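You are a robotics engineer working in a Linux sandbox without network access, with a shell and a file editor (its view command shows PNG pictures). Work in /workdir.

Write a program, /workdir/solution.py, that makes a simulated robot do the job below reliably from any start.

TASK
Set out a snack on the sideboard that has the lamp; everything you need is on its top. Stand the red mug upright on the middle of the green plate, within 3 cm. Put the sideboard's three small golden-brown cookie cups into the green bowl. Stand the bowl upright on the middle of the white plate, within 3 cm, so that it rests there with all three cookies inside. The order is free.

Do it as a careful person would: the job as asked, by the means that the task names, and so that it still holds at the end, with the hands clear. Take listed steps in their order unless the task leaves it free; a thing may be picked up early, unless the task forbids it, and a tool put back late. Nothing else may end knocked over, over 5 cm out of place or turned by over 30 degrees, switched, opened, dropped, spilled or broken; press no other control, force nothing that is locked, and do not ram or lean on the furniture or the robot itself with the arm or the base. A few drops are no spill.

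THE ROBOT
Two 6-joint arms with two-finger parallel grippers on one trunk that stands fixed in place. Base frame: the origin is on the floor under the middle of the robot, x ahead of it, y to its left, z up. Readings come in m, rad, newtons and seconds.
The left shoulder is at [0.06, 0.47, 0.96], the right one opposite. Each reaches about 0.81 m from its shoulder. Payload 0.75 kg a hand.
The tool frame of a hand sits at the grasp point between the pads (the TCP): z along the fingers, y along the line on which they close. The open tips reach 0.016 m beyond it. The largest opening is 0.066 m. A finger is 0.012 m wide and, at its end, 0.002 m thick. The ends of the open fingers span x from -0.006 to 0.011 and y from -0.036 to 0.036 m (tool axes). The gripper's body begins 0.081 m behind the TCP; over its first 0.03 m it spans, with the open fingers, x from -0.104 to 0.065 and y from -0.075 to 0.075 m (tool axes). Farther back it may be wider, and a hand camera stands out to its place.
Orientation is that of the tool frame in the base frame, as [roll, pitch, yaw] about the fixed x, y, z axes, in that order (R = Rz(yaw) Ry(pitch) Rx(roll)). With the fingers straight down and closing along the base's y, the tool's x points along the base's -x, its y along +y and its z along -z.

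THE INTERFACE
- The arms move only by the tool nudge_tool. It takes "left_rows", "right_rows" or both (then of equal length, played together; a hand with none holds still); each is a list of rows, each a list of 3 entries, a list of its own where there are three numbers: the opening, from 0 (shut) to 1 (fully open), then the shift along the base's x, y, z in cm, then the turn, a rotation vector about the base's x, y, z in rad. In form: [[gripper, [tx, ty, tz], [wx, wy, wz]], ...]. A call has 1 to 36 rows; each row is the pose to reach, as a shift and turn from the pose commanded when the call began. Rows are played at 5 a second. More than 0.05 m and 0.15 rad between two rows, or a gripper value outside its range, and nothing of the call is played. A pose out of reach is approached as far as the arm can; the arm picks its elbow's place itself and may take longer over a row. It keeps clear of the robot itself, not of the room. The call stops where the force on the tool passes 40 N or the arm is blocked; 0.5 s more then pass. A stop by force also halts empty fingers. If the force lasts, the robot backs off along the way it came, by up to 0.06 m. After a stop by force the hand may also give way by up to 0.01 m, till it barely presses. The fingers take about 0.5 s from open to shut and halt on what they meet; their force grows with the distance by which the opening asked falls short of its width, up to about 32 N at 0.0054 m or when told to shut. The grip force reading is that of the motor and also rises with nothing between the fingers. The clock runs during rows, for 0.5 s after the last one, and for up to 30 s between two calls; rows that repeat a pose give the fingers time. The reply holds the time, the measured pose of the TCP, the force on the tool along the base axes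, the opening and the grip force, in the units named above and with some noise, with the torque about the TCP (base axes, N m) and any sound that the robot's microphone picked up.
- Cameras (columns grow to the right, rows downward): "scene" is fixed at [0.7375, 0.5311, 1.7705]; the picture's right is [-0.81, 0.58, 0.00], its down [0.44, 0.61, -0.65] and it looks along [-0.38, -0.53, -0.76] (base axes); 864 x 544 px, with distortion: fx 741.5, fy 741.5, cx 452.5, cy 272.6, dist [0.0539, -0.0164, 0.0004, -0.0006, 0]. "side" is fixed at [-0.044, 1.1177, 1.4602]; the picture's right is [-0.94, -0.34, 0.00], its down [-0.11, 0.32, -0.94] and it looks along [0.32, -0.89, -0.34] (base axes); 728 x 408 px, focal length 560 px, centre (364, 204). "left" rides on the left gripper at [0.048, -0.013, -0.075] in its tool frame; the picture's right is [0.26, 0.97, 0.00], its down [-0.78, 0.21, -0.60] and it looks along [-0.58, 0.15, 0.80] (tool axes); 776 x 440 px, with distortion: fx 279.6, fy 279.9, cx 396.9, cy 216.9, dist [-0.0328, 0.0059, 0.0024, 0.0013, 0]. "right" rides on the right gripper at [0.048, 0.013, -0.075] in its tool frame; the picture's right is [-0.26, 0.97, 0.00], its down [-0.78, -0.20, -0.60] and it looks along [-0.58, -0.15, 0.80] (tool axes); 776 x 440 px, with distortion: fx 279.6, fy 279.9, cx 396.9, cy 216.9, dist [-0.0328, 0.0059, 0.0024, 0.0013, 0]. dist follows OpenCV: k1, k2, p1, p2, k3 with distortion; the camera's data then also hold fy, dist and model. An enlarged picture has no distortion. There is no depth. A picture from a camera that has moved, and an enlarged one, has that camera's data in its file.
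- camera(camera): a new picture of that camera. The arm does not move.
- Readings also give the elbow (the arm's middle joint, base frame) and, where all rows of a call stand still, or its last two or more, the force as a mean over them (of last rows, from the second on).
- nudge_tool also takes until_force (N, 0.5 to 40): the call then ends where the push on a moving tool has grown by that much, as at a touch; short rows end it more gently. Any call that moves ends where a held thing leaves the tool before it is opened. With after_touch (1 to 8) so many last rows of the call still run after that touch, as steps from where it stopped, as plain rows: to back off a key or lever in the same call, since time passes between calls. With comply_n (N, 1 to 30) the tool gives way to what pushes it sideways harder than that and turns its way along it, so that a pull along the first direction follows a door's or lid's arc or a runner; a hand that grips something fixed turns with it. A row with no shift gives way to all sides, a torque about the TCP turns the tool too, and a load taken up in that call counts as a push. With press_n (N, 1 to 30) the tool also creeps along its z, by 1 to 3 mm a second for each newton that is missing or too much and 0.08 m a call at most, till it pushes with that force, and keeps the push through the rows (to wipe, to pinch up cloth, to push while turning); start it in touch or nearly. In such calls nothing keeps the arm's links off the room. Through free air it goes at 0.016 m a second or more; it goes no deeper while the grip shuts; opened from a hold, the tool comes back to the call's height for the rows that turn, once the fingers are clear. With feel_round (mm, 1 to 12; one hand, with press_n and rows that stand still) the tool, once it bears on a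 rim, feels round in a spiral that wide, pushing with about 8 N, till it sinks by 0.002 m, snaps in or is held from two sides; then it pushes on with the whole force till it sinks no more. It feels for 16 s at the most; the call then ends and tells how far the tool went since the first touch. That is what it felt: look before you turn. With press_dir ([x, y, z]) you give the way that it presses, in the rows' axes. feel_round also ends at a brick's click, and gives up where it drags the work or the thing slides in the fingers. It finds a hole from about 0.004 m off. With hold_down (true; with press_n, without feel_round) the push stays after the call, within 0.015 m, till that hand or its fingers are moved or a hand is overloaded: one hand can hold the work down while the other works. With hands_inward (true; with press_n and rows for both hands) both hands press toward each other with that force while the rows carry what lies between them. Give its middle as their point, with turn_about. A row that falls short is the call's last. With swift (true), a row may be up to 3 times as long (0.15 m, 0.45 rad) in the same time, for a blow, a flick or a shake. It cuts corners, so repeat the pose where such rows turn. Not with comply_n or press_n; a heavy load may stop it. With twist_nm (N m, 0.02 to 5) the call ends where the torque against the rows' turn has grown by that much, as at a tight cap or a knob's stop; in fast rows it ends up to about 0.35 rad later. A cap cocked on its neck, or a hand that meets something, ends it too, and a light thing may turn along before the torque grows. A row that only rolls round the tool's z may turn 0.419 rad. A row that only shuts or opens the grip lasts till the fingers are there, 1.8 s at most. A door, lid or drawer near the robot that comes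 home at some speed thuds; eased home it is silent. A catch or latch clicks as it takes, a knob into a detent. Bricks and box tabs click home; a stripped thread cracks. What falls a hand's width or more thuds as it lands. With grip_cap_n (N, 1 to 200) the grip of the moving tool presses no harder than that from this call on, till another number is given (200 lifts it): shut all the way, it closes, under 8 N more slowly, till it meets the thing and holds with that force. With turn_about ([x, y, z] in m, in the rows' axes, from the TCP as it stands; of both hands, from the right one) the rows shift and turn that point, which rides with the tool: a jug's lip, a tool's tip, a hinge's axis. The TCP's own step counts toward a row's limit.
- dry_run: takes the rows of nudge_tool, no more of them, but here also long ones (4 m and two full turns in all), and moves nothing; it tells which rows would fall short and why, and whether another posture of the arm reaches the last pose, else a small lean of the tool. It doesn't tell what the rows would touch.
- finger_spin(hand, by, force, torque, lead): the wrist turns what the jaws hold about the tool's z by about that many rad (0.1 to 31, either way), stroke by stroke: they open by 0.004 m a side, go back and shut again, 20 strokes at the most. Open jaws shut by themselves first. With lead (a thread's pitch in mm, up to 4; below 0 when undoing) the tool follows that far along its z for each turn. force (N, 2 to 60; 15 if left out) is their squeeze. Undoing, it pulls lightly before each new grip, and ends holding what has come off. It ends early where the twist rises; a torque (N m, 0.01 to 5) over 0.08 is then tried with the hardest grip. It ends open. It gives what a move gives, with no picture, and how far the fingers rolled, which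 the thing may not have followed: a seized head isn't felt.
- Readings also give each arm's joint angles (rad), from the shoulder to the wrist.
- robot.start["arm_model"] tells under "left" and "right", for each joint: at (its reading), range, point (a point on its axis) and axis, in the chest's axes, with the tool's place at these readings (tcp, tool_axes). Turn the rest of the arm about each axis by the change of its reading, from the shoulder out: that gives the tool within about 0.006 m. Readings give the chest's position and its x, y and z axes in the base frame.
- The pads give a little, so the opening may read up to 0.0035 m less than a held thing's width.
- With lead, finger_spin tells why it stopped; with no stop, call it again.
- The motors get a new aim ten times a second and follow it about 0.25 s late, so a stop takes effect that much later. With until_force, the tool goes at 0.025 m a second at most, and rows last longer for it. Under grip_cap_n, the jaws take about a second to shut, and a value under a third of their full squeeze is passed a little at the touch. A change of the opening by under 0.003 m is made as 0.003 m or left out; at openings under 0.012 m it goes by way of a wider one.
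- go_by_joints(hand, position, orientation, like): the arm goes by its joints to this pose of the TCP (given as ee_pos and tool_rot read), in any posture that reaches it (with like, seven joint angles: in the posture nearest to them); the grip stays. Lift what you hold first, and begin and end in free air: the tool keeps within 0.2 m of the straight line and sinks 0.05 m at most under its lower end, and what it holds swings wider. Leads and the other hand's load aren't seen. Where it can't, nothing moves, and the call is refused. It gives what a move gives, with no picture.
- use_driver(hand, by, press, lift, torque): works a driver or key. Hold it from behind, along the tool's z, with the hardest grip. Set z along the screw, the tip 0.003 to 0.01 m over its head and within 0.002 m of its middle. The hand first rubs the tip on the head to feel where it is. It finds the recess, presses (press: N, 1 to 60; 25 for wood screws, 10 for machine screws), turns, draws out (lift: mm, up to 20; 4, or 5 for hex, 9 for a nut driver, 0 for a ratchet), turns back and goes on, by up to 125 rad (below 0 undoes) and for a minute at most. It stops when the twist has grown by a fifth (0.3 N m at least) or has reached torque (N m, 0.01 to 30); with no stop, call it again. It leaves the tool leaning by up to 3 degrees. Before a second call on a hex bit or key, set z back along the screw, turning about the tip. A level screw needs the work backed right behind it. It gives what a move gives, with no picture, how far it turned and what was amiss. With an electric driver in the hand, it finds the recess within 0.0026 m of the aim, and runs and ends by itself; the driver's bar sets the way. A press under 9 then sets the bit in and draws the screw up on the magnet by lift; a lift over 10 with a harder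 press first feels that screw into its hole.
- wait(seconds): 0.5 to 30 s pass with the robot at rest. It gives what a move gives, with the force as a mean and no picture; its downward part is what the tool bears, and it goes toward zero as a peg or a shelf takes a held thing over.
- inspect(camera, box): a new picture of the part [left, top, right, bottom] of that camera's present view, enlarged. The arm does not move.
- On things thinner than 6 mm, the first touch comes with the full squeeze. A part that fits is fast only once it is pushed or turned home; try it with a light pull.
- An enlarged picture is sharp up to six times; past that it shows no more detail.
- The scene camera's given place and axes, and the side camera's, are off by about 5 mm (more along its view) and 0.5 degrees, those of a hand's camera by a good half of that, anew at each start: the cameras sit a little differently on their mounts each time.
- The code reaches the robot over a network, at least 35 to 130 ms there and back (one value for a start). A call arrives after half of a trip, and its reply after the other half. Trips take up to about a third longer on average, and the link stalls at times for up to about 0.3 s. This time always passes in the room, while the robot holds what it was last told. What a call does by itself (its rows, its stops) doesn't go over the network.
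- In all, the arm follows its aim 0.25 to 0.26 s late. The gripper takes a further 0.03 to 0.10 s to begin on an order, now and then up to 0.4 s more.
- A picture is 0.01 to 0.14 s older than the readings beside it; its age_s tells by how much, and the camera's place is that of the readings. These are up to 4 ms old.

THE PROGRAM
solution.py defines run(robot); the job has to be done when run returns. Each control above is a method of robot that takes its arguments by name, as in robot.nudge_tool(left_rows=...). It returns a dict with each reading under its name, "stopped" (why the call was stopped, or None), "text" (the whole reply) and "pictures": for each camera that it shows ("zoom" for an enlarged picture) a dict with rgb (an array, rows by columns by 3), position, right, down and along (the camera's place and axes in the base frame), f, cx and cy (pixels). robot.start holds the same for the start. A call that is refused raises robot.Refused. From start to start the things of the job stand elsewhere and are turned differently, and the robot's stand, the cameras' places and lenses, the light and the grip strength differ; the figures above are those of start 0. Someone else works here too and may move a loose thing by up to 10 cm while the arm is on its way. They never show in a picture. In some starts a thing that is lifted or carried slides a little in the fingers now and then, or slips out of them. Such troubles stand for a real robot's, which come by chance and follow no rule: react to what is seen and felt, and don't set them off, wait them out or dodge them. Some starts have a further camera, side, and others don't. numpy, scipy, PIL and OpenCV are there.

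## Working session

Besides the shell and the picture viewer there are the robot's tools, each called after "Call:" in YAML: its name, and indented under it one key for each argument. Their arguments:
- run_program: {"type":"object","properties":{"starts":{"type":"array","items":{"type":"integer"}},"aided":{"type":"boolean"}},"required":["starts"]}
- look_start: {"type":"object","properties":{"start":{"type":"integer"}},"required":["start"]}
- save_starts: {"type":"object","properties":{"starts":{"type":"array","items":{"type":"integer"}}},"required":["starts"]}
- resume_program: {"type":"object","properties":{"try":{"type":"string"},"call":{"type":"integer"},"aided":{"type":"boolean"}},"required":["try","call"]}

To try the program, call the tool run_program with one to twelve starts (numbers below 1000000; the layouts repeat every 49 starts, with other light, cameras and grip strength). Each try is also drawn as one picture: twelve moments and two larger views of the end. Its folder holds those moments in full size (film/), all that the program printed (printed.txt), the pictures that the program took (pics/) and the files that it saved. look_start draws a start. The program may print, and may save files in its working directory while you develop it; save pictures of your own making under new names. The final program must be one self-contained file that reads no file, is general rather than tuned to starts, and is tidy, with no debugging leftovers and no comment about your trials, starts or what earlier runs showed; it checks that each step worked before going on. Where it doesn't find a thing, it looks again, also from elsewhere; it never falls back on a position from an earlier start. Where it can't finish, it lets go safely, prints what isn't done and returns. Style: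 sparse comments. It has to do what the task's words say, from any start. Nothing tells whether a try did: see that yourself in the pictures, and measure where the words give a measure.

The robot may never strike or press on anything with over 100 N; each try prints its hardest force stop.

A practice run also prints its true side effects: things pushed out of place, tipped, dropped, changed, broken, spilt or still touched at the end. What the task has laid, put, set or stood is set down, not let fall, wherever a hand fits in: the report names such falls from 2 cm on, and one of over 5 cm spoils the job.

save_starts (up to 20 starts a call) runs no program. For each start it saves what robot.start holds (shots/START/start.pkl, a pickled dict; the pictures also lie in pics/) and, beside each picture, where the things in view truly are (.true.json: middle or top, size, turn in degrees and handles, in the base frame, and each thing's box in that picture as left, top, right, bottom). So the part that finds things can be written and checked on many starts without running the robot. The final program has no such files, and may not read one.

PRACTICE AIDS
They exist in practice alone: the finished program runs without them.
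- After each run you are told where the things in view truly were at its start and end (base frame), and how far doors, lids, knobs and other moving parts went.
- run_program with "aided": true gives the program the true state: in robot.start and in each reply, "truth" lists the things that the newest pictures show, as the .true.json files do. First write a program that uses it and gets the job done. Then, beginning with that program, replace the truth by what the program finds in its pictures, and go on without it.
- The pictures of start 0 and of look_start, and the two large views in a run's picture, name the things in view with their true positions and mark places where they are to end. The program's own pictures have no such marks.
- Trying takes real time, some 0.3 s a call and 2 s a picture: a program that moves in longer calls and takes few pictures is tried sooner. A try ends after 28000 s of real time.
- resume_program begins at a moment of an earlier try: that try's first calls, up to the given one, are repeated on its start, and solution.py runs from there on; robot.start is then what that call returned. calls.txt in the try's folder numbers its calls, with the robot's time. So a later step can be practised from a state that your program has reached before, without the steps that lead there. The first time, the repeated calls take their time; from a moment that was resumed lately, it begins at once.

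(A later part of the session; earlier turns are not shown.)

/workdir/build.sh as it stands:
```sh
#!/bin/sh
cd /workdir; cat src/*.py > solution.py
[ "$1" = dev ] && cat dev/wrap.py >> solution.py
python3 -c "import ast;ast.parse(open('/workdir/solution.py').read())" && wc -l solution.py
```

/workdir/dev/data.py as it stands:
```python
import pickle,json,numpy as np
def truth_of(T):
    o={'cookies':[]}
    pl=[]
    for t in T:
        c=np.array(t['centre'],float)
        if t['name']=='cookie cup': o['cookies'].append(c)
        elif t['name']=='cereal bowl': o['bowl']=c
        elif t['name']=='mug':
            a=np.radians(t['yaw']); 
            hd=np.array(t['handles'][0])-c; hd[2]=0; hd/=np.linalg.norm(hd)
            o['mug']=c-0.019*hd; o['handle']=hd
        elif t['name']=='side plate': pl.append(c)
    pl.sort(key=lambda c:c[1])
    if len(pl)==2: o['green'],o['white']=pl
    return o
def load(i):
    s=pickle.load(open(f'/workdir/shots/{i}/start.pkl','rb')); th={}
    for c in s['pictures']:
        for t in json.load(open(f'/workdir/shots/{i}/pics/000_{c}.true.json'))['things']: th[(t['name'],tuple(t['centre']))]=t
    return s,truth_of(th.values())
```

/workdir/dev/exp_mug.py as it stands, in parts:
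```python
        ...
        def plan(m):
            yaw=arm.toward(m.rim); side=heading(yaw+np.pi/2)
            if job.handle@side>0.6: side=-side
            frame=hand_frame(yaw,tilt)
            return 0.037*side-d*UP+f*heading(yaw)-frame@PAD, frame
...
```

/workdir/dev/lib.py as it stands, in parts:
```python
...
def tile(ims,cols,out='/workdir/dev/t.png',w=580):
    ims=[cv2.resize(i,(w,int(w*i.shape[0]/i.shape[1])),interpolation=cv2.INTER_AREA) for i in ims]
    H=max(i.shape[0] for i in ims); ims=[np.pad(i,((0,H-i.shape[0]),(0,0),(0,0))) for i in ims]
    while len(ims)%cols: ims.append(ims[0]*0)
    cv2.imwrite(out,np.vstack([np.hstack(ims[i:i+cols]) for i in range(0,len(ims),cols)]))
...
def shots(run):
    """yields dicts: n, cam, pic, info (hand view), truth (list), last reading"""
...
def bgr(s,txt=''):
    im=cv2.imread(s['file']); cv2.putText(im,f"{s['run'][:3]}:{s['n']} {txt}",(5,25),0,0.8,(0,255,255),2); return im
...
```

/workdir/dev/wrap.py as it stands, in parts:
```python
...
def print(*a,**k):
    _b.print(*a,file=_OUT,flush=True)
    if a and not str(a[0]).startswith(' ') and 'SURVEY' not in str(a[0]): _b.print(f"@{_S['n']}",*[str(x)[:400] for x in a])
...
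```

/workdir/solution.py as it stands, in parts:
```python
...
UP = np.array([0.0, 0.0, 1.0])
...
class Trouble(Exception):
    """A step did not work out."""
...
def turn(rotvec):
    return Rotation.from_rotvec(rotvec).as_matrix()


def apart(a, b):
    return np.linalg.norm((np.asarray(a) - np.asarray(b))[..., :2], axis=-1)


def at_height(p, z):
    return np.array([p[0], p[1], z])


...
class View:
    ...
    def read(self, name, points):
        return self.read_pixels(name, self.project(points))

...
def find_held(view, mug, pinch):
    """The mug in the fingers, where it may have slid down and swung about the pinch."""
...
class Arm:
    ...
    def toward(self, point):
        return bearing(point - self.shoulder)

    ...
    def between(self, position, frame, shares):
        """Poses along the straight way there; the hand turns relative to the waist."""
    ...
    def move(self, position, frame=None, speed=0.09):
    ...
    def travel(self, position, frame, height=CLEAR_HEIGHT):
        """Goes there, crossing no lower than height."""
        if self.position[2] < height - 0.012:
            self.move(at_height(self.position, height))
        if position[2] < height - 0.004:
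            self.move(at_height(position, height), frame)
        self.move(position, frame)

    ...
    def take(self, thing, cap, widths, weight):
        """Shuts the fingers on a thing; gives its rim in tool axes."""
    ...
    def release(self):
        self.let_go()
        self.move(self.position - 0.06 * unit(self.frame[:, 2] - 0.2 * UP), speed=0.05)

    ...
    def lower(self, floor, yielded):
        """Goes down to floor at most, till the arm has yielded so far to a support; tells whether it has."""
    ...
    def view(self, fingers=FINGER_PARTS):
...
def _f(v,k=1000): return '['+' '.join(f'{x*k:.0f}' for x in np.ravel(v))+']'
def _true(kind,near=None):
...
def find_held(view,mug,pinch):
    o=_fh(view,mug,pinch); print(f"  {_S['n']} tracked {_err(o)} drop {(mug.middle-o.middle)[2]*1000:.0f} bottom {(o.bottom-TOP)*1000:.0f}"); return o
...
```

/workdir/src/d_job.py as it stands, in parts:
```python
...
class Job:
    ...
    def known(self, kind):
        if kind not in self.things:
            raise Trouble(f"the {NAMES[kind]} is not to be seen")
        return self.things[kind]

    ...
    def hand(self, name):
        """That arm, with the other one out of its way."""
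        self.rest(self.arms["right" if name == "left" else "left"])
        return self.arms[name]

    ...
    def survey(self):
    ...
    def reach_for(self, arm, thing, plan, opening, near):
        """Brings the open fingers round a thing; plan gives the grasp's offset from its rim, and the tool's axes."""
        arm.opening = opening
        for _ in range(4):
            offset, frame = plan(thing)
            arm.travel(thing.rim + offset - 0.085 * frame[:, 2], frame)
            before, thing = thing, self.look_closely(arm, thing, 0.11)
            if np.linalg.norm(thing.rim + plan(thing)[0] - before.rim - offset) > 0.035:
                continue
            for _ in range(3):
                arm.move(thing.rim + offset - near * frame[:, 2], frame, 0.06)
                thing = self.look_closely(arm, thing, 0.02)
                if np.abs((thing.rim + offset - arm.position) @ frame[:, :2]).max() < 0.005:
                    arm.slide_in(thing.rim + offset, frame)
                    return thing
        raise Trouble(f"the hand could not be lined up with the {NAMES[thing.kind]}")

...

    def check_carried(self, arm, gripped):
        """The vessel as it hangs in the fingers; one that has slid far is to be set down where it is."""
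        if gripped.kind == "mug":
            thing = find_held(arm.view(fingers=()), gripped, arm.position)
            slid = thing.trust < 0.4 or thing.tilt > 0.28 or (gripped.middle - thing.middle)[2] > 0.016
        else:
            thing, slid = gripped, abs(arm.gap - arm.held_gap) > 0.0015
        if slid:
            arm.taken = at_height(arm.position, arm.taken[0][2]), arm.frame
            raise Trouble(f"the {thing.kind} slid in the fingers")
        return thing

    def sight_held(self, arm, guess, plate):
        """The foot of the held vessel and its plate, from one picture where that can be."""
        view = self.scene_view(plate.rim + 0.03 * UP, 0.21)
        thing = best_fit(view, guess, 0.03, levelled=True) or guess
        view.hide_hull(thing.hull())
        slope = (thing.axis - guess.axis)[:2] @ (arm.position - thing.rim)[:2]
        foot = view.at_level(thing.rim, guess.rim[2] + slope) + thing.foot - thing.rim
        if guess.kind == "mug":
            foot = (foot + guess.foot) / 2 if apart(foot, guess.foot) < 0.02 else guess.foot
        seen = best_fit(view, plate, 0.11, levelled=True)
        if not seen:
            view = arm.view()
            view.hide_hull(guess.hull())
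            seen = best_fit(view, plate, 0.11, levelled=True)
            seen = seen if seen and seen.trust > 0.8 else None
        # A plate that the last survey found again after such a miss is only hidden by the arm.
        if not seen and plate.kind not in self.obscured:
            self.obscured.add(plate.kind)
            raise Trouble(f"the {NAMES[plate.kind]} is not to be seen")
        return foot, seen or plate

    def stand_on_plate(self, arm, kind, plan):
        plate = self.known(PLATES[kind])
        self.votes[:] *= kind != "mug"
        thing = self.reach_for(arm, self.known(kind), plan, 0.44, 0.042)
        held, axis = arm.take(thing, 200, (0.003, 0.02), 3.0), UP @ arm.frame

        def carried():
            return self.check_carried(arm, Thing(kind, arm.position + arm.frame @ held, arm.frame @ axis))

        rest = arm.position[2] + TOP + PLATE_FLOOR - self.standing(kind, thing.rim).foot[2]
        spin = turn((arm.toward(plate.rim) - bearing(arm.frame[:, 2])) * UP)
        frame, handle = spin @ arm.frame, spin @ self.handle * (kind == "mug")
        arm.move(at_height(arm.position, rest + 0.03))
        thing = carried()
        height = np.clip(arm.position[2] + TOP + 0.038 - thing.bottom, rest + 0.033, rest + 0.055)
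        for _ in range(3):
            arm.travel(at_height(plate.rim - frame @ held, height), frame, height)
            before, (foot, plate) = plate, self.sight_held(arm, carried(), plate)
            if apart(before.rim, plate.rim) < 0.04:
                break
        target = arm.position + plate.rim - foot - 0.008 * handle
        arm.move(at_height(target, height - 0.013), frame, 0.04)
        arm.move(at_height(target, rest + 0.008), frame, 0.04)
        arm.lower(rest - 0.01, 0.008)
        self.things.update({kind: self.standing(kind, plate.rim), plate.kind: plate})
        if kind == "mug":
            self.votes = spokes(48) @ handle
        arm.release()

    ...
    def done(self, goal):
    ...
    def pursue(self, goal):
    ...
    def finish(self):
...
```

View /workdir/runs/015_start66/film.png

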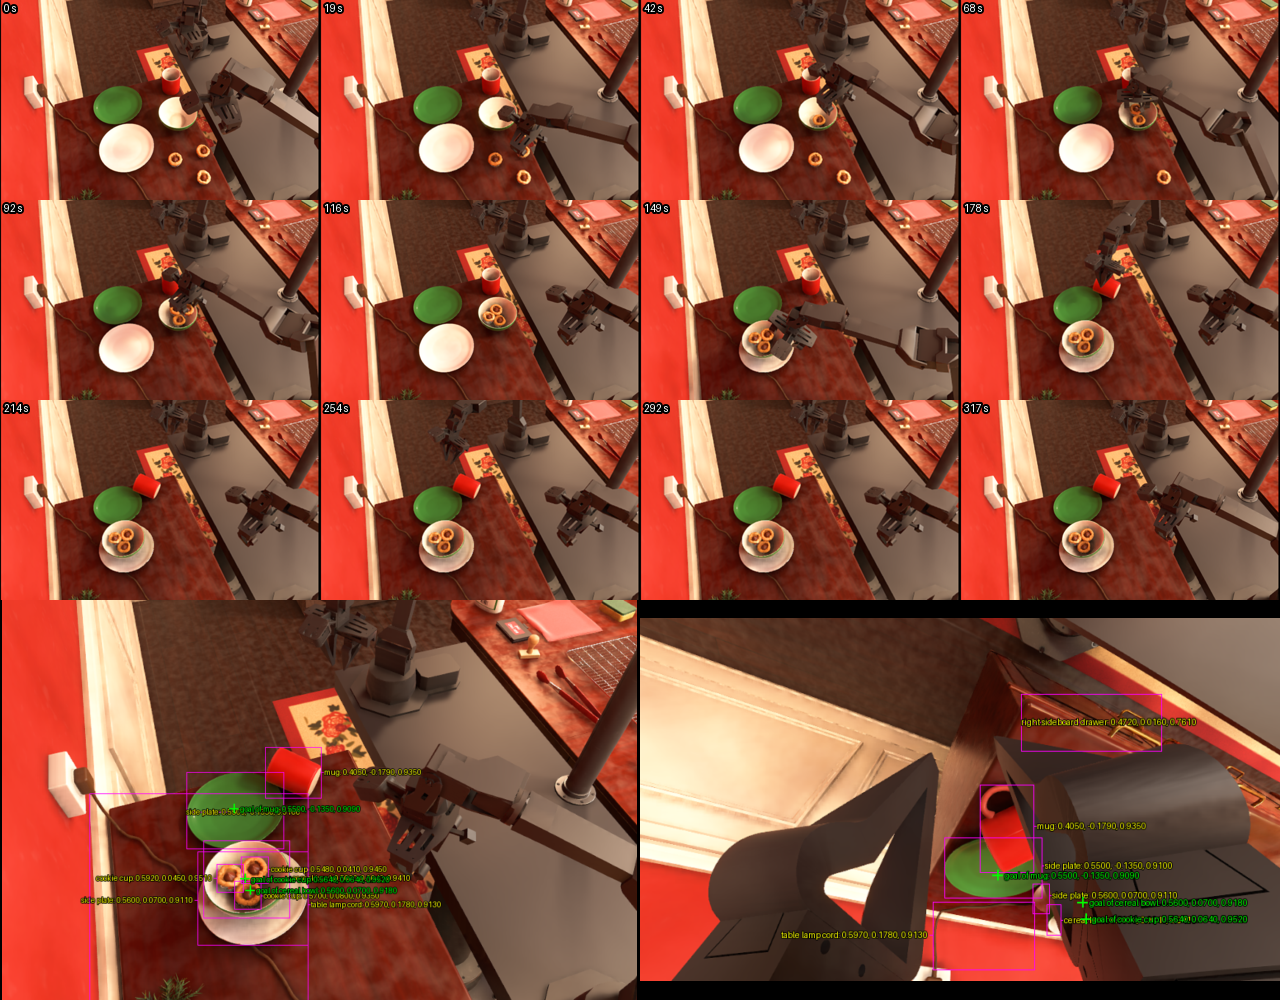

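```bash
cd /workdir; awk '/grip \(0, 200\)/{c++} c>=2' runs/010_start15/log.txt | cut -c1-200 | head -22; echo; awk '/grip \(0, 200\)/{c++} c>=1' runs/015_start64/log.txt | grep -v cookie| cut -c1-200 | head -22; echo;  awk '/grip \(0, 200\)/{c++} c>=1' runs/013_start36/log.txt | grep -v cookie| cut -c1-200 | head -16; echo; awk '/grip \(0, 200\)/{c++} c>=3' runs/015_start65/log.txt | grep -v cookie| cut -c1-200 | head -16; python3 - <<'E'
import gzip,pickle
L=pickle.load(gzip.open('/workdir/runs/015_start66/log.pkl.gz'))
for n,name,kw,r in L:
    if n in(120,) and name=='nudge_tool':
        print(r['text'][:1500]); 
    if n==125 and name=='inspect': print([t for t in r['truth'] if t['name']=='mug'])
E
```

```text
  126 grip (0, 200) g6.5 f33.1 at[301 -72 980]
      ~127 mug [327 -94 953] tilt 18 d21
   127 186s r mv[301 -72 1018] e[-1 3 10] F[-0 -0 -12] g6.1
      ~128 mug [535 -131 952] tilt 16 d211
      ~128 side plate [653 -178 910] tilt 0 d112
   128 189s r mv[529 -98 1018] e[-2 5 8] F[-19 -11 -5] g5.1
  129 fit mug[545 -125 1042] -> None
  129 fit green[547 -130 919] -> green[649 -173 919] tr0.99 tl1 e[-4 5 0]/0
  held mug[545 -124 1040] tr1.00 tl3 e[5 -12 41]/16 foot[548 -121 946]
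      ~130 mug [543 -173 939] tilt 67 d45
      ~130 side plate [671 -190 910] tilt 0 d22
!!STOP stopped in row 7 (right hand): the held thing left the tool; the commanded pose is now the measured one
trouble: the right hand lost what it held
  131 grip (0.42,) g27.9 f0.1 at[630 -146 1018]
   132 195s r mv[604 -162 1063] e[3 -2 2] F[24 14 6] g27.9
   133 200s r mv[267 -313 1090] e[-5 -1 10] F[10 6 6] g27.9
  135 fit bowl[557 72 974] -> bowl[556 72 974] tr0.99 tl1 e[-5 7 -1]/1
  136 fit mug[329 -96 994] -> None
  137 fit mug[530 -130 1000] -> None
  138 fit green[668 -184 919] -> None
  139 fit green[547 -130 919] -> None
  140 fit green[556 76 919] -> None

  98 grip (0, 200) g10.1 f32.0 at[334 121 952]
      ~99 cereal bowl [322 61 945] tilt 23 d16
   99 143s l mv[334 121 988] e[2 -3 3] F[0 -1 -10] g18.6
Looking again: the bowl slid in the fingers.
      ~100 cereal bowl [316 52 939] tilt 1 d12
   100 145s l mv[336 118 958] e[-1 4 0] F[2 -0 3] g10.4
  105 lower [944 6] True at[338 120 949]
  106 grip (0.42,) g27.8 f0.1 at[338 120 949]
   107 153s l mv[342 141 1005] e[-3 -1 -11] F[0 -1 -10] g27.8
   108 154s l mv[339 141 1040] e[-1 0 1] F[1 -2 -9] g27.8
   109 157s l mv[267 313 1090] e[-1 2 2] F[9 -9 5] g27.8
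  111 fit bowl[312 52 968] -> bowl[311 52 968] tr0.98 tl1 e[-4 3 -0]/0
  112 fit mug[330 -95 994] -> mug[327 -92 994] tr0.84 tl0 e[-5 5 0]/0
  113 fit green[544 -132 919] -> green[545 -130 919] tr1.00 tl1 e[-5 5 0]/0
  114 fit white[556 76 920] -> white[555 75 920] tr1.00 tl2 e[-5 5 0]/1
114 SURVEY bias[-8 -3] bowl[311 52 968] tr0.98 tl1 e[-4 3 -0]/0 | mug[327 -92 994] tr0.84 tl0 e[-5 5 0]/0 | green[545 -130 919] tr1.00 tl1 e[-5 5 0]/0 | white[555 75 920] tr1.00 tl2 e[-5 5 0]/1
   115 163s l mv[275 112 1060] e[-1 0 -2] F[-8 14 -8] g65.8
  116 look bowl[309 53 967] tr1.00 tl0 e[-6 4 -1]/0 mt1.00
  116 content 412 filled 3
   117 168s l mv[318 156 1040] e[-2 2 0] F[12 -12 3] g28.8
   118 169s l mv[318 156 1029] e[0 0 -2] F[0 -1 6] g28.8
  119 look bowl[311 51 969] tr0.97 tl0 e[-4 2 1]/0 mt1.00

  86 grip (0, 200) g9.2 f32.5 at[443 68 941]
      ~87 cereal bowl [438 -3 974] tilt 3 d38
   87 134s l mv[443 68 977] e[4 -3 2] F[2 -2 -13] g9.2
      ~88 cereal bowl [602 18 961] tilt 11 d166
   88 137s l mv[560 66 984] e[-5 1 -5] F[-20 18 -7] g13.2
Looking again: the bowl slid in the fingers.
      ~89 cereal bowl [608 19 948] tilt 13 d14
   89 139s l mv[555 67 947] e[-0 -1 2] F[6 -4 6] g9.2
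  93 lower [933 6] True at[557 64 944]
      ~94 cereal bowl [609 11 945] tilt 8 d7
  94 grip (0.42,) g28.2 f1.0 at[556 64 945]
      ~95 cereal bowl [597 27 941] tilt 1 d20
   95 146s l mv[534 82 997] e[-3 2 -21] F[18 -16 0] g27.9
   96 148s l mv[532 83 1040] e[1 -0 -2] F[-8 6 -8] g27.9
   97 153s l mv[267 312 1090] e[-2 1 11] F[11 -6 6] g27.9
  99 fit bowl[433 2 968] -> None

  146 grip (0, 200) g6.1 f26.3 at[578 -141 988]
      ~147 mug [609 -184 955] tilt 8 d13
   147 206s r mv[578 -141 1018] e[3 3 6] F[2 2 -5] g3.5
  148 tracked mug[603 -169 1006] tr0.71 tl6 e[6 1 4]/8 drop 31 bottom 9
Looking again: the mug slid in the fingers.
   149 209s r mv[582 -138 994] e[-2 1 28] F[21 15 7] g3.5
  153 lower [980 6] True at[579 -137 1016]
  154 grip (0.42,) g27.5 f0.1 at[579 -138 1014]
   155 215s r mv[554 -152 1067] e[2 -0 1] F[4 1 -6] g27.5
   156 220s r mv[267 -313 1090] e[-2 -1 8] F[9 6 4] g27.5
  158 fit bowl[606 31 974] -> bowl[609 33 974] tr0.98 tl1 e[4 5 -1]/1
  159 fit mug[605 -180 1000] -> mug[601 -173 1000] tr1.00 tl1 e[3 2 -1]/0
  160 fit green[604 -180 919] -> green[603 -181 919] tr1.00 tl0 e[3 4 0]/0
  161 fit white[612 28 920] -> white[613 25 920] tr0.98 tl1 e[3 5 0]/1
161 SURVEY bias[10 19] bowl[609 33 974] tr0.98 tl1 e[4 5 -1]/1 | mug[601 -173 1000] tr1.00 tl1 e[3 2 -1]/0 | green[603 -181 919] tr1.00 tl0 e[3 4 0]/0 | white[613 25 920] tr0.98 tl1 e[3 5 0]/1
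END 161 calls 220s real 370
time_s: 177.8
left_ee_pos: [0.1854, 0.2474, 1.0984]
left_tool_rot: [3.14, 0.024, 2.089]
left_contact_force: [0.7, -0.8, 1.7]
left_torque: [0.08, 0.07, 0.0]
left_finger_gap: 0.0656
left_gripper_force: 0.2
left_joint angles: [1.059, -0.351, 0.0, 1.801, -0.003, 1.667, 0.005]
left_elbow: [0.037, 0.5109, 1.262]
right_ee_pos: [0.4465, -0.12, 1.0231]
right_tool_rot: [3.14, 0.407, -2.479]
right_contact_force: [-5.2, -4.0, -4.7]
right_torque: [0.22, -0.26, 0.01]
right_finger_gap: 0.0
right_gripper_force: 25.8
right_joint angles: [0.749, 0.291, 0.0, 1.358, -0.037, 1.087, 0.094]
right_elbow: [0.1649, -0.372, 1.23]
right joints allow a turn about the tool's z of: [2.967, -3.142]
chest position: [-0.0002, -0.0001, 0.9601]
chest axes: [[1.0, 0.0, 0.0], [0.0, 1.0, 0.0], [0.0, 0.0, 1.0]]
stopped in row 9 (right hand): the held thing left the tool; the commanded pose is now the measured one
[{'name': 'mug', 'centre': [0.405, -0.179, 0.935], 'size': [0.116, 0.078, 0.095], 'yaw': -124.0, 'tilt': 79, 'foot_top_z': [0.863, 1.007], 'handles': [[0.385, -0.221, 0.907]]}]
```

```bash
cd /workdir; python3 - <<'E'
import pickle,json
s=pickle.load(open('/workdir/shots/0/start.pkl','rb')) if __import__('os').path.exists('/workdir/shots/0/start.pkl') else None
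print(json.dumps(s['arm_model']['right']))
E
cat dev/exp_mug.py | head -50; ls runs/015_start66/pics | tail -60 | head -40 | tr '\n' ' '
```

```text
{"at": [1.06099, 0.53878, 0.0, 0.44314, 0.00035, 2.17224, 1.05941], "range": [[-3.05433, 3.05433], [-1.81514, 1.22173], [0.0, 0.0], [0.03491, 3.10669], [-3.05433, 3.05433], [-1.8326, 2.19911], [-3.05433, 3.05433]], "point": [[0.06, -0.47, -0.0481], [0.06, -0.47, 0.0], [0.06, -0.47, 0.0], [0.1601, -0.291, 0.2269], [0.2412, -0.1459, 0.338], [0.2818, -0.0733, 0.3936], [0.2812, -0.0744, 0.2888]], "axis": [[0.0, 0.0, 1.0], [-0.8728, 0.4881, 0.0], [0.0, 0.0, 0.0], [-0.8728, 0.4881, 0.0], [0.4058, 0.7258, 0.5555], [-0.8729, 0.4879, 0.0002], [-0.0063, -0.0107, -0.9999]], "slides": [false, false, false, false, false, false, false], "tcp": [0.2806, -0.0755, 0.1939], "tool_axes": [[-1.0, -0.0008, 0.0055], [-0.0009, 0.9999, -0.0107], [-0.0055, -0.0107, -0.9999]]}


def _run(robot):
    job=Job(robot); job.survey(); arm=job.arms['right']
    import random
    P=[(d,f,t) for t in (0.38,0.52) for d,f in ((0.014,0.0),(0.014,0.007),(0.022,0.005),(0.022,0.011),(0.028,0.008),(0.028,0.014))]
    random.Random(int(job.things['mug'].rim[0]*1e5)).shuffle(P)
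    def mug(): return [t for t in _S['T'] if t['name']=='mug'][0]
    def ang(t): h=np.subtract(t['handles'][0],t['centre']); return np.degrees(bearing(h))
    for d,f,tilt in P:
        def plan(m):
            yaw=arm.toward(m.rim); side=heading(yaw+np.pi/2)
            if job.handle@side>0.6: side=-side
            frame=hand_frame(yaw,tilt)
            return 0.037*side-d*UP+f*heading(yaw)-frame@PAD, frame
        try:
            job.votes[:]=0
            th=job.reach_for(arm,job.known('mug'),plan,0.44,0.028+d); t0=mug()
            arm.take(th,200,(0.003,0.02),3.0); _LOG.append((_S['n'],'took',{},dict(kind='mug',rim=th.rim.copy())))
            arm.view(); t1=mug(); g1=arm.gap; z1=arm.position[2]
            arm.move(arm.position+0.039*UP); arm.view(); t2=mug(); z2=arm.position[2]
            print(f"EXP d{d*1000:.0f} f{f*1000:.0f} t{tilt} gap {g1*1000:.1f}>{arm.gap*1000:.1f} tilt {t1['tilt']}>{t2['tilt']} roll {ang(t1)-ang(t0):.0f}>{ang(t2)-ang(t0):.0f} shift {apart(t1['centre'],t0['centre'])*1000:.0f} drop {1000*(z2-z1-t2['centre'][2]+t1['centre'][2]):.0f} h{ang(t0):.0f}")
            arm.put_back()
        except Trouble as e:
            print('trouble',e); arm.put_back(); job.survey()
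221_right.json 221_right.png 224_scene.json 224_scene.png 225_zoom.json 225_zoom.png 226_zoom.json 226_zoom.png 227_zoom.json 227_zoom.png 228_zoom.json 228_zoom.png 229_zoom.json 229_zoom.png 230_zoom.json 230_zoom.png 231_zoom.json 231_zoom.png 233_left.json 233_left.png 236_right.json 236_right.png 239_scene.json 239_scene.png 240_zoom.json 240_zoom.png 241_zoom.json 241_zoom.png 242_zoom.json 242_zoom.png 243_zoom.json 243_zoom.png 244_zoom.json 244_zoom.png 245_zoom.json 245_zoom.png 246_zoom.json 246_zoom.png 248_left.json 248_left.png 
```

```bash
cd /workdir/dev; cat > t23.py <<'E'
from lib import *
S=shots('015_start66')
ims=[bgr(s) for s in S if s['n'] in (127,133,136,150)]
tile(ims,2,w=560)
E
python3 t23.py
```

```text
(no output)
```

View /workdir/dev/t.png

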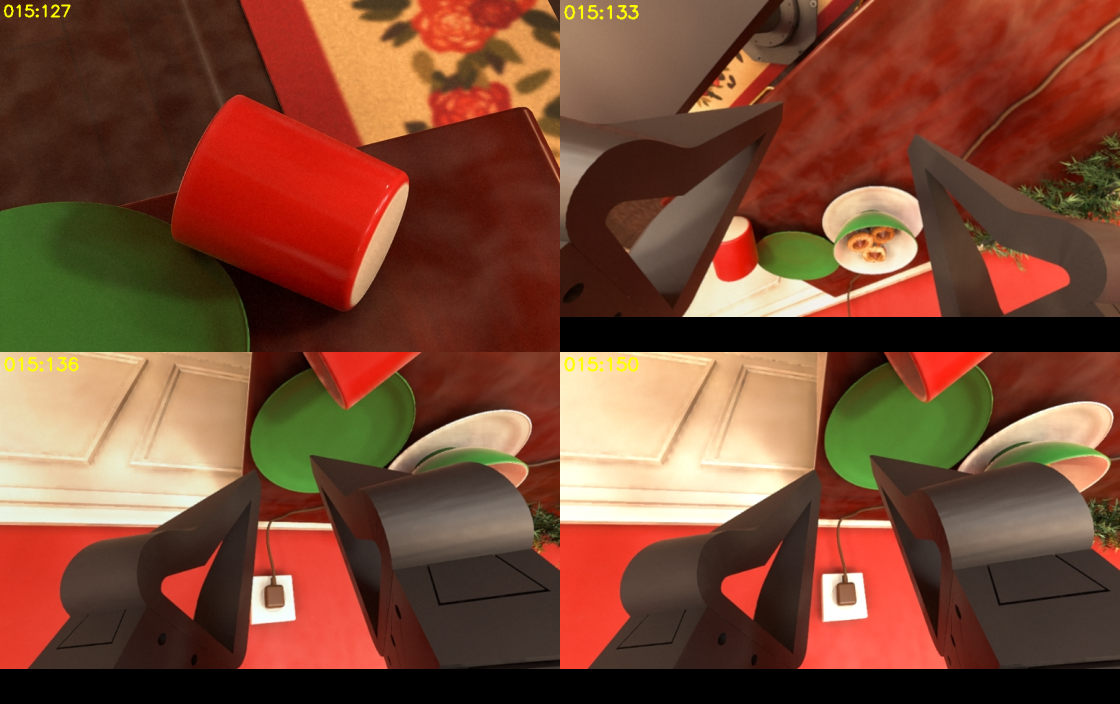

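```bash
cd /workdir; cp -r src dev/src_015; python3 - <<'E'
p='src/d_job.py'; s=open(p).read()
old=s[s.index("    def check_carried("):s.index("    def sight_held(")]
new='''    def check_carried(self, arm, gripped, plate):
        """The vessel as it hangs in the fingers; one that has slid far is to be set down on the nearest flat spot."""
        thing, slid = gripped, abs(arm.gap - arm.held_gap) > 0.0015
        if gripped.kind == "mug":
            seen = find_held(arm.view(fingers=()), gripped, arm.position)
            slid = seen.trust < 0.4 or seen.tilt > 0.28 or (gripped.middle - seen.middle)[2] > 0.016
            thing = seen if seen.trust >= 0.4 else gripped
        if not slid:
            return thing
        foot, off = thing.foot, apart(thing.foot, plate.rim)
        target = arm.position + foot - gripped.foot
        if 0.05 < off < 0.13:
            target += (foot - plate.rim) * ((0.03 if off < 0.105 else 0.145) / off - 1)
            arm.move(arm.position + 0.02 * UP, speed=0.04)
        arm.taken = at_height(target, arm.taken[0][2]), arm.frame
        raise Trouble(f"the {thing.kind} slid in the fingers")

'''
s=s.replace(old,new)
s=s.replace("arm.position + arm.frame @ held, arm.frame @ axis))","arm.position + arm.frame @ held, arm.frame @ axis), plate)")
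old=s[s.index("            arm.travel(at_height(plate.rim - frame @ held, height), frame, height)"):s.index("            if apart(before.rim, plate.rim) < 0.04:")]
new='''            # In short stages, so that a vessel that has slid down is not dragged along.
            above = at_height(plate.rim - frame @ held, height)
            stages = np.linspace(0, 1, int(apart(above, arm.position) / 0.035) + 2)[1:]
            for position, turned in arm.between(above, frame, stages):
                arm.move(at_height(position, height), turned)
                thing = carried()
            before, (foot, plate) = plate, self.sight_held(arm, thing, plate)
'''
s=s.replace(old,new)
open(p,'w').write(s)
E
cat > dev/exp_resume.py <<'E'


def _run(robot):
    robot.start=dict(robot.start)
    if 'arm_model' not in robot.start:
        robot.start['arm_model']={'left':{'point':[0,[0.06,0.47,0]]},'right':{'point':[0,[0.06,-0.47,0]]}}
    robot.start['pictures']=robot.camera(camera='scene')['pictures']
    job=Job(robot); job.placed=3; job.content=np.zeros((400,3))
    for goal in 2*['bowl','mug']: job.pursue(goal)
    job.finish()
E
./build.sh dev; cat dev/exp_resume.py >> solution.py; grep -n SURVEY runs/015_start66/log.txt | cut -c1-60 | head -5;  grep -n SURVEY runs/015_start63/log.txt | cut -c1-60 | head -6; sed -n 105,112p runs/015_start66/calls.txt | cut -c1-100
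```

```text
1177 solution.py
7:7 SURVEY bias[0 0] bowl[334 21 968] tr0.99 tl1 e[-7 5 -0]/
12:9 SURVEY cookies cookie[337 260 924] tr1.00 tl0 e[-3 -10 
97:84 SURVEY bias[7 -11] bowl[343 10 968] tr0.99 tl1 e[1 -6 
141:111 SURVEY bias[4 -13] bowl[562 56 974] tr0.99 tl1 e[-1 
167:133 SURVEY bias[6 -11] bowl[564 58 974] tr0.99 tl1 e[1 -
7:7 SURVEY bias[0 0] bowl[322 134 968] tr1.00 tl1 e[-6 13 -0
11:9 SURVEY cookies cookie[337 290 924] tr1.00 tl0 e[10 15 0
69:61 SURVEY cookies cookie[310 448 924] tr1.00 tl0 e[4 18 0
101:89 SURVEY bias[9 -5] bowl[331 128 968] tr1.00 tl1 e[3 7 
145:118 SURVEY bias[9 -10] bowl[566 160 974] tr0.97 tl2 e[4 
171:140 SURVEY bias[8 -6] bowl[566 164 974] tr0.98 tl2 e[4 6
105 154.5 s camera
106 159.3 s nudge_tool
107 159.4 s camera
108 160.3 s inspect
109 160.9 s inspect
110 161.9 s inspect
111 162.6 s inspect
112 165.2 s nudge_tool
```

```bash
cd /workdir; ./build.sh dev
```

```text
1177 solution.py
```

Call:
run_program:
  starts: [66,63,36,15]
  aided: true

```text
start 66: the program ran to its end; ended at 266 s after 178 calls; force stops 0; side effects: none; picture: runs/016_start66/film.png
truly, at the start (base frame, m): mug middle [0.309, -0.175, 0.947], turned -90.0 degrees; side plate middle [0.55, -0.135, 0.91], turned -90.0 degrees; cookie cup middle [0.304, 0.18, 0.92], turned -97.0 degrees; cereal bowl middle [0.341, 0.016, 0.934], turned 70.0 degrees; cookie cup middle [0.41, 0.18, 0.921], turned -90.0 degrees; cookie cup middle [0.34, 0.27, 0.92], turned -144.0 degrees; side plate middle [0.56, 0.07, 0.911], turned -90.0 degrees; table lamp cord middle [0.597, 0.178, 0.913]; lamp knob middle [0.349, 0.564, 0.985], turned to 90.0 degrees (shut 0.0, open 90.0)
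truly, at the end (base frame, m): mug middle [0.546, -0.143, 0.954], turned -90.0 degrees; side plate middle [0.55, -0.135, 0.91], turned -90.0 degrees; cookie cup middle [0.567, 0.084, 0.935], turned -129.0 degrees; cereal bowl middle [0.56, 0.068, 0.941], turned 46.0 degrees; cookie cup middle [0.548, 0.042, 0.943], turned 170.0 degrees; cookie cup middle [0.591, 0.049, 0.951], turned -129.0 degrees; side plate middle [0.56, 0.07, 0.911], turned -90.0 degrees; lamp knob middle [0.349, 0.564, 0.985], turned to 90.0 degrees (shut 0.0, open 90.0); table lamp middle [0.349, 0.652, 1.075], turned -90.0 degrees
truly, parts that move: lamp knob turns from 0 (shut) to 90 (open) degrees: 90 at the start, 90 to 90 on the way, 90 at the end; right sideboard drawer slides from 0 (shut) to 340 (open) mm: 0 at the start, 0 to 0 on the way, 0 at the end
@97 Looking again: the hand could not be lined up with the bowl.
@178 END 178 calls 262s real 352

start 63: the program ran to its end; ended at 253 s after 179 calls; force stops 0; side effects: none; picture: runs/016_start63/film.png
truly, at the start (base frame, m): mug middle [0.4, -0.046, 0.947], turned -90.0 degrees; side plate middle [0.55, -0.035, 0.91], turned -90.0 degrees; cookie cup middle [0.327, 0.275, 0.92], turned -127.0 degrees; cereal bowl middle [0.328, 0.121, 0.934], turned 3.0 degrees; cookie cup middle [0.391, 0.421, 0.921], turned 164.0 degrees; cookie cup middle [0.306, 0.43, 0.92], turned 125.0 degrees; side plate middle [0.56, 0.17, 0.911], turned -90.0 degrees; lamp knob middle [0.349, 0.664, 0.985], turned to 90.0 degrees (shut 0.0, open 90.0); table lamp middle [0.349, 0.752, 1.075], turned -90.0 degrees; table lamp cord middle [0.597, 0.278, 0.913]
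truly, at the end (base frame, m): mug middle [0.55, -0.048, 0.954], turned -67.0 degrees; side plate middle [0.55, -0.035, 0.91], turned -90.0 degrees; cookie cup middle [0.56, 0.18, 0.935], turned -167.0 degrees; cereal bowl middle [0.56, 0.162, 0.941], turned -19.0 degrees; cookie cup middle [0.546, 0.137, 0.946], turned 56.0 degrees; cookie cup middle [0.59, 0.15, 0.949], turned 118.0 degrees; side plate middle [0.56, 0.17, 0.911], turned -90.0 degrees; lamp knob middle [0.349, 0.664, 0.985], turned to 90.0 degrees (shut 0.0, open 90.0); table lamp cord middle [0.597, 0.278, 0.913]; right sideboard drawer middle [0.472, 0.116, 0.761], slid to 0.0 (shut 0.0, open 0.34)
truly, parts that move: lamp knob turns from 0 (shut) to 90 (open) degrees: 90 at the start, 90 to 90 on the way, 90 at the end; right sideboard drawer slides from 0 (shut) to 340 (open) mm: 0 at the start, 0 to 0 on the way, 0 at the end; wide sideboard drawer slides from 0 (shut) to 340 (open) mm: 0 at the start, 0 to 0 on the way, 0 at the end
@141 Looking again: the mug slid in the fingers.
@179 END 179 calls 250s real 324

start 36: the program ran to its end; ended at 248 s after 175 calls; force stops 0; side effects: none; picture: runs/016_start36/film.png
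truly, at the start (base frame, m): mug middle [0.345, -0.165, 0.947], turned -90.0 degrees; side plate middle [0.6, -0.185, 0.91], turned -90.0 degrees; cookie cup middle [0.396, 0.125, 0.92], turned -90.0 degrees; cereal bowl middle [0.43, 0.0, 0.934], turned -90.0 degrees; cookie cup middle [0.469, 0.181, 0.921], turned 174.0 degrees; cookie cup middle [0.339, 0.293, 0.92], turned -172.0 degrees; side plate middle [0.61, 0.02, 0.911], turned -90.0 degrees; lamp knob middle [0.399, 0.514, 0.985], turned to 90.0 degrees (shut 0.0, open 90.0); table lamp cord middle [0.647, 0.128, 0.913]; table lamp middle [0.399, 0.602, 1.075], turned -90.0 degrees
truly, at the end (base frame, m): mug middle [0.593, -0.192, 0.954], turned -96.0 degrees; side plate middle [0.6, -0.185, 0.91], turned -90.0 degrees; cookie cup middle [0.606, 0.045, 0.935], turned -129.0 degrees; cereal bowl middle [0.601, 0.028, 0.941], turned -121.0 degrees; cookie cup middle [0.586, 0.005, 0.945], turned 80.0 degrees; cookie cup middle [0.63, 0.011, 0.95], turned -159.0 degrees; side plate middle [0.61, 0.02, 0.911], turned -90.0 degrees; lamp knob middle [0.399, 0.514, 0.985], turned to 90.0 degrees (shut 0.0, open 90.0); table lamp middle [0.399, 0.602, 1.075], turned -90.0 degrees
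truly, parts that move: lamp knob turns from 0 (shut) to 90 (open) degrees: 90 at the start, 90 to 90 on the way, 90 at the end; right sideboard drawer slides from 0 (shut) to 340 (open) mm: 0 at the start, 0 to 0 on the way, 0 at the end; wide sideboard drawer slides from 0 (shut) to 340 (open) mm: 0 at the start, 0 to 0 on the way, 0 at the end
@59 Looking again: the cookie is not where it was.
@175 END 175 calls 245s real 346

start 15: the program ran to its end; ended at 251 s after 184 calls; force stops 0; side effects: none; picture: runs/016_start15/film.png
truly, at the start (base frame, m): mug middle [0.332, -0.116, 0.947], turned -90.0 degrees; side plate middle [0.55, -0.135, 0.91], turned -90.0 degrees; cookie cup middle [0.331, 0.178, 0.92], turned 120.0 degrees; cereal bowl middle [0.319, 0.054, 0.934], turned 177.0 degrees; cookie cup middle [0.42, 0.288, 0.921], turned 109.0 degrees; cookie cup middle [0.339, 0.376, 0.92], turned -106.0 degrees; side plate middle [0.56, 0.07, 0.911], turned -90.0 degrees; table lamp cord middle [0.597, 0.178, 0.913]; lamp knob middle [0.349, 0.564, 0.985], turned to 90.0 degrees (shut 0.0, open 90.0)
truly, at the end (base frame, m): mug middle [0.544, -0.147, 0.954], turned -92.0 degrees; side plate middle [0.55, -0.135, 0.91], turned -90.0 degrees; cookie cup middle [0.543, 0.074, 0.935], turned 179.0 degrees; cereal bowl middle [0.561, 0.07, 0.941], turned -125.0 degrees; cookie cup middle [0.576, 0.045, 0.947], turned 90.0 degrees; cookie cup middle [0.585, 0.086, 0.941], turned -32.0 degrees; side plate middle [0.56, 0.07, 0.911], turned -90.0 degrees; lamp knob middle [0.349, 0.564, 0.985], turned to 90.0 degrees (shut 0.0, open 90.0); table lamp middle [0.349, 0.652, 1.075], turned -90.0 degrees; table lamp cord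 middle [0.597, 0.178, 0.913]
truly, parts that move: lamp knob turns from 0 (shut) to 90 (open) degrees: 90 at the start, 90 to 90 on the way, 90 at the end; right sideboard drawer slides from 0 (shut) to 340 (open) mm: 0 at the start, 0 to 0 on the way, 0 at the end; wide sideboard drawer slides from 0 (shut) to 340 (open) mm: 0 at the start, 0 to 0 on the way, 0 at the end
@132 Looking again: the mug slid in the fingers.
@184 END 184 calls 248s real 360
```

```bash
cd /workdir; echo 66; sed -n '/^84 SURVEY/,/lined up/p' runs/016_start66/log.txt | cut -c1-150 | head -24; grep tracked runs/016_start66/log.txt | cut -c1-100; for s in 63 15; do echo $s; grep -B16 -A12 'mug slid' runs/016_start$s/log.txt | cut -c1-120 | grep -v ' fit '; done; echo 36; grep -B5 'not where' runs/016_start36/log.txt | cut -c1-150
```

```text
66
84 SURVEY bias[7 -11] bowl[350 8 968] tr0.98 tl1 e[1 -6 -0]/0 | mug[310 -165 994] tr0.95 tl0 e[1 -9 0]/0 | green[553 -140 919] tr1.00 tl1 e[3 -5 0]/0 
   85 125s l mv[377 107 1040] e[-0 2 -3] F[-12 10 -4] g30.1
   86 126s l mv[377 107 1030] e[1 2 -3] F[6 -5 6] g30.1
  87 look bowl[359 7 971] tr0.98 tl0 e[10 -7 3]/0 mt0.89
   88 128s l mv[378 109 1040] e[3 -2 3] F[-2 2 -8] g30.1
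   89 133s l mv[259 30 1040] e[-3 -1 1] F[-4 17 -8] g30.1
   90 134s l mv[259 30 1032] e[1 3 -4] F[4 -21 5] g30.1
  91 look bowl[344 5 971] tr1.00 tl0 e[-5 -9 3]/0 mt0.89
   92 140s l mv[352 107 1040] e[1 -1 2] F[-12 10 -7] g30.1
   93 141s l mv[352 107 1032] e[-2 0 -2] F[13 -13 4] g30.1
  94 look bowl[355 10 971] tr0.96 tl0 e[6 -4 3]/0 mt0.89
   95 147s l mv[255 33 1040] e[-3 -3 1] F[-4 17 -7] g30.1
   96 148s l mv[255 33 1033] e[-0 2 -2] F[4 -20 4] g30.1
  97 look bowl[344 5 971] tr0.97 tl0 e[-5 -9 3]/0 mt0.89
Looking again: the hand could not be lined up with the bowl.
  147 tracked mug[315 -161 1036] tr0.70 tl2 e[3 -6 -2]/1 drop 2 bottom 40
  149 tracked mug[346 -157 1032] tr0.73 tl7 e[-1 -10 -3]/8 drop 3 bottom 35
  151 tracked mug[376 -156 1030] tr0.70 tl7 e[-1 -9 -4]/8 drop 3 bottom 33
  153 tracked mug[408 -155 1030] tr0.75 tl7 e[-1 -9 -2]/7 drop 3 bottom 32
  155 tracked mug[439 -152 1033] tr0.77 tl6 e[-1 -8 -3]/7 drop 3 bottom 36
  157 tracked mug[468 -150 1033] tr0.76 tl7 e[-2 -8 -2]/8 drop 2 bottom 35
  159 tracked mug[499 -145 1030] tr0.77 tl7 e[-2 -8 -3]/7 drop 3 bottom 33
  161 tracked mug[529 -142 1032] tr0.82 tl7 e[-2 -7 -3]/7 drop 3 bottom 35
  163 tracked mug[559 -143 1033] tr0.83 tl9 e[-4 -8 -2]/9 drop 2 bottom 34
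63
   131 186s r mv[367 1 986] e[1 1 1] F[-8 -12 -1] g29.0
  132 grip (0, 200) g9.1 f20.7 at[369 2 987]
      ~133 mug [398 -42 989] tilt 3 d39
   133 188s r mv[369 2 1023] e[1 2 4] F[-2 1 -12] g9.1
  134 tracked mug[392 -21 1042] tr0.80 tl5 e[-7 2 6]/3 drop -5 bottom 46
      ~135 mug [427 -45 991] tilt 3 d29
   135 191s r mv[402 3 1026] e[-1 -1 5] F[-11 -16 -8] g8.9
  136 tracked mug[423 -25 1044] tr0.82 tl5 e[-6 1 6]/3 drop -4 bottom 48
      ~137 mug [461 -48 985] tilt 3 d35
   137 193s r mv[435 1 1026] e[2 -2 -1] F[-13 -17 -8] g8.9
  138 tracked mug[458 -29 1039] tr0.76 tl5 e[-5 0 7]/3 drop -4 bottom 42
      ~139 mug [502 -42 982] tilt 14 d42
   139 196s r mv[468 -1 1026] e[2 -0 0] F[-15 -18 -9] g5.8
  140 tracked mug[492 -31 1037] tr0.80 tl17 e[-10 -8 8]/14 drop -2 bottom 37
      ~141 mug [504 -43 1002] tilt 14 d20
   141 198s r mv[469 -1 1046] e[2 -0 -0] F[-6 -8 -10] g5.5
Looking again: the mug slid in the fingers.
      ~142 mug [540 -34 1005] tilt 15 d37
   142 199s r mv[505 8 1046] e[1 -2 4] F[-18 -21 -12] g5.5
      ~143 mug [542 -32 958] tilt 15 d47
   143 202s r mv[505 8 993] e[1 1 5] F[-2 -3 4] g5.0
  145 lower [979 6] True at[505 11 997]
  146 grip (0.42,) g28.1 f0.0 at[506 9 992]
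      ~147 mug [543 -24 954] tilt 0 d9
   147 206s r mv[481 -15 1041] e[1 2 1] F[17 18 2] g28.1
   148 213s r mv[320 -470 1090] e[-3 -1 10] F[0 1 -8] g28.1
15
  118 content 361 filled 3
   119 172s l mv[267 313 1090] e[-0 3 9] F[10 -6 6] g66.0
124 SURVEY bias[-5 2] bowl[556 77 974] tr0.99 tl1 e[-5 7 -1]/1 | mug[327 -93 994] tr0.88 tl0 e[-5 4 0]/0 | green[546 -13
   125 178s r mv[279 -96 1059] e[-0 2 -6] F[-7 -13 -5] g28.9
  126 look mug[325 -95 997] tr0.84 tl0 e[-7 2 3]/0 mt0.85 handle[-13 -99] v0.11
   127 181s r mv[287 -84 1022] e[1 -1 -2] F[0 3 6] g28.9
  128 look mug[331 -94 994] tr0.89 tl0 e[-1 3 0]/0 mt0.88 handle[-13 -99] v0.43
   129 184s r mv[302 -71 981] e[-1 -0 -3] F[1 2 6] g28.9
  130 grip (0, 200) g6.5 f32.9 at[302 -71 978]
      ~131 mug [332 -93 951] tilt 17 d21
   131 186s r mv[302 -71 1014] e[2 4 14] F[-1 0 -12] g5.1
  132 tracked mug[337 -83 1001] tr0.58 tl17 e[5 -6 1]/13 drop 40 bottom 1
Looking again: the mug slid in the fingers.
      ~133 mug [316 -72 951] tilt 12 d31
   133 189s r mv[286 -44 1028] e[-2 1 -3] F[-8 -16 -10] g4.8
      ~134 mug [324 -77 950] tilt 3 d9
   134 191s r mv[286 -44 984] e[-2 5 27] F[-0 9 30] g4.1
  137 lower [970 6] True at[285 -38 1008]
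  138 grip (0.42,) g28.2 f0.1 at[288 -47 976]
   139 196s r mv[275 -64 1032] e[1 4 5] F[0 -1 -9] g28.2
   140 200s r mv[267 -313 1090] e[-4 -3 3] F[10 7 7] g28.2
36
   56 84s l mv[326 314 1012] e[-1 -0 -0] F[1 -0 7] g66.0
  57 look cookie[342 297 922] tr1.00 tl0 e[3 4 -2]/0 mt0.86
      ~58 cookie cup [352 208 920] tilt 0 d86
   58 86s l mv[335 301 963] e[-0 -1 -2] F[1 0 6] g66.0
  59 fit cookie[342 297 924] -> None
Looking again: the cookie is not where it was.
```

```bash
cd /workdir; python3 - <<'E'
p='src/d_job.py'; s=open(p).read()
s=s.replace('''        for _ in range(4):
            offset, frame = plan(thing)
''','''        for attempt in range(4):
            offset, frame = plan(thing)
''')
s=s.replace('''            if np.linalg.norm(thing.rim + plan(thing)[0] - before.rim - offset) > 0.035:
''','''            change = plan(thing)[0] - offset if attempt < 2 else 0
            if np.linalg.norm(thing.rim - before.rim + change) > 0.035:
''')
open(p,'w').write(s)
E
cat > dev/exp_hop.py <<'E'


import random
_F={'k':None,'mode':0}
_play=Arm.play
def _play2(self,shifts,twists=None,**o):
    if self.load>1 and _F['k'] is not None:
        _F['k']-=1
        if _F['k']<0:
            _F['k']=None
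            tw=np.zeros((len(shifts),3)) if twists is None else twists
            rows=[[0.0,(100*s).tolist(),t.tolist()] for s,t in zip(shifts,tw)]
            if _F['mode']==0:
                self.reply=self.robot.nudge_tool(**{f"{self.name}_rows":rows},grip_cap_n=_F['cap'])
            else:
                for r in rows[:2]: r[0]=0.24
                self.reply=self.robot.nudge_tool(**{f"{self.name}_rows":rows})
            st=self.reply['stopped']
            self.reply=self.robot.nudge_tool(**{f"{self.name}_rows":[[0.0,[0,0,0],[0,0,0]]]*2},grip_cap_n=200)
            m=_th(_F['kind']); p=_pl(_F['kind'])
            print(f"FAULT mode{_F['mode']} cap{_F['cap']} off{apart(_true(_F['kind'])[0][0],p)*1000:.0f} z{m['centre'][2]} tilt{m['tilt']} gap{self.gap*1000:.1f}")
            return not st
    return _play(self,shifts,twists,**o)
Arm.play=_play2
def _th(kind): return [t for t in _S['T'] if t['name']=={'mug':'mug','bowl':'cereal bowl'}[kind]][0]
def _pl(kind): return np.array(sorted([t['centre'] for t in _S['T'] if t['name']=='side plate'],key=lambda c:c[1])[0 if kind=='mug' else -1])
def _back(job,kind,home):
    arm=job.hand('right' if kind=='mug' else 'left'); job.votes[:]=0
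    th=job.reach_for(arm,job.known(kind),job.mug_grasp if kind=='mug' else job.bowl_grasp,0.44,0.042)
    held=arm.take(th,200,(0.003,0.02),3.0); z=arm.position[2]
    arm.move(arm.position+0.04*UP); fr=turn((arm.toward(home)-arm.toward(th.rim))*UP)@arm.frame
    arm.move(at_height(home-fr@held,z+0.04),fr); arm.move(at_height(arm.position,z+0.004),fr,0.04); arm.lower(z-0.02,0.008); arm.release(); job.survey()
def _run(robot,kind='mug',cycles=5):
    job=Job(robot); job.survey(); home=job.things[kind].rim.copy(); home[0]=max(home[0],job.things['green'].rim[0]-0.22); _F['kind']=kind
    rnd=random.Random(int(home[0]*1e5)); p0=_pl(kind)
    for c in range(cycles):
        _F.update(k=rnd.randint(1,5),mode=c%2,cap=rnd.choice([1,2,3]))
        job.pursue(kind); job.pursue(kind)
        m=_th(kind); print(f"CYCLE done{job.done(kind)} tilt{m['tilt']} at{_f(m['centre'])} off{apart(m['centre'],_pl(kind))*1000:.0f} plate moved{apart(_pl(kind),p0)*1000:.0f}")
        _F['k']=None
        if not job.done(kind) or c==cycles-1: break
        _back(job,kind,home)
    job.finish()
E
./build.sh dev; cat dev/exp_hop.py >> solution.py
```

```text
1178 solution.py
```

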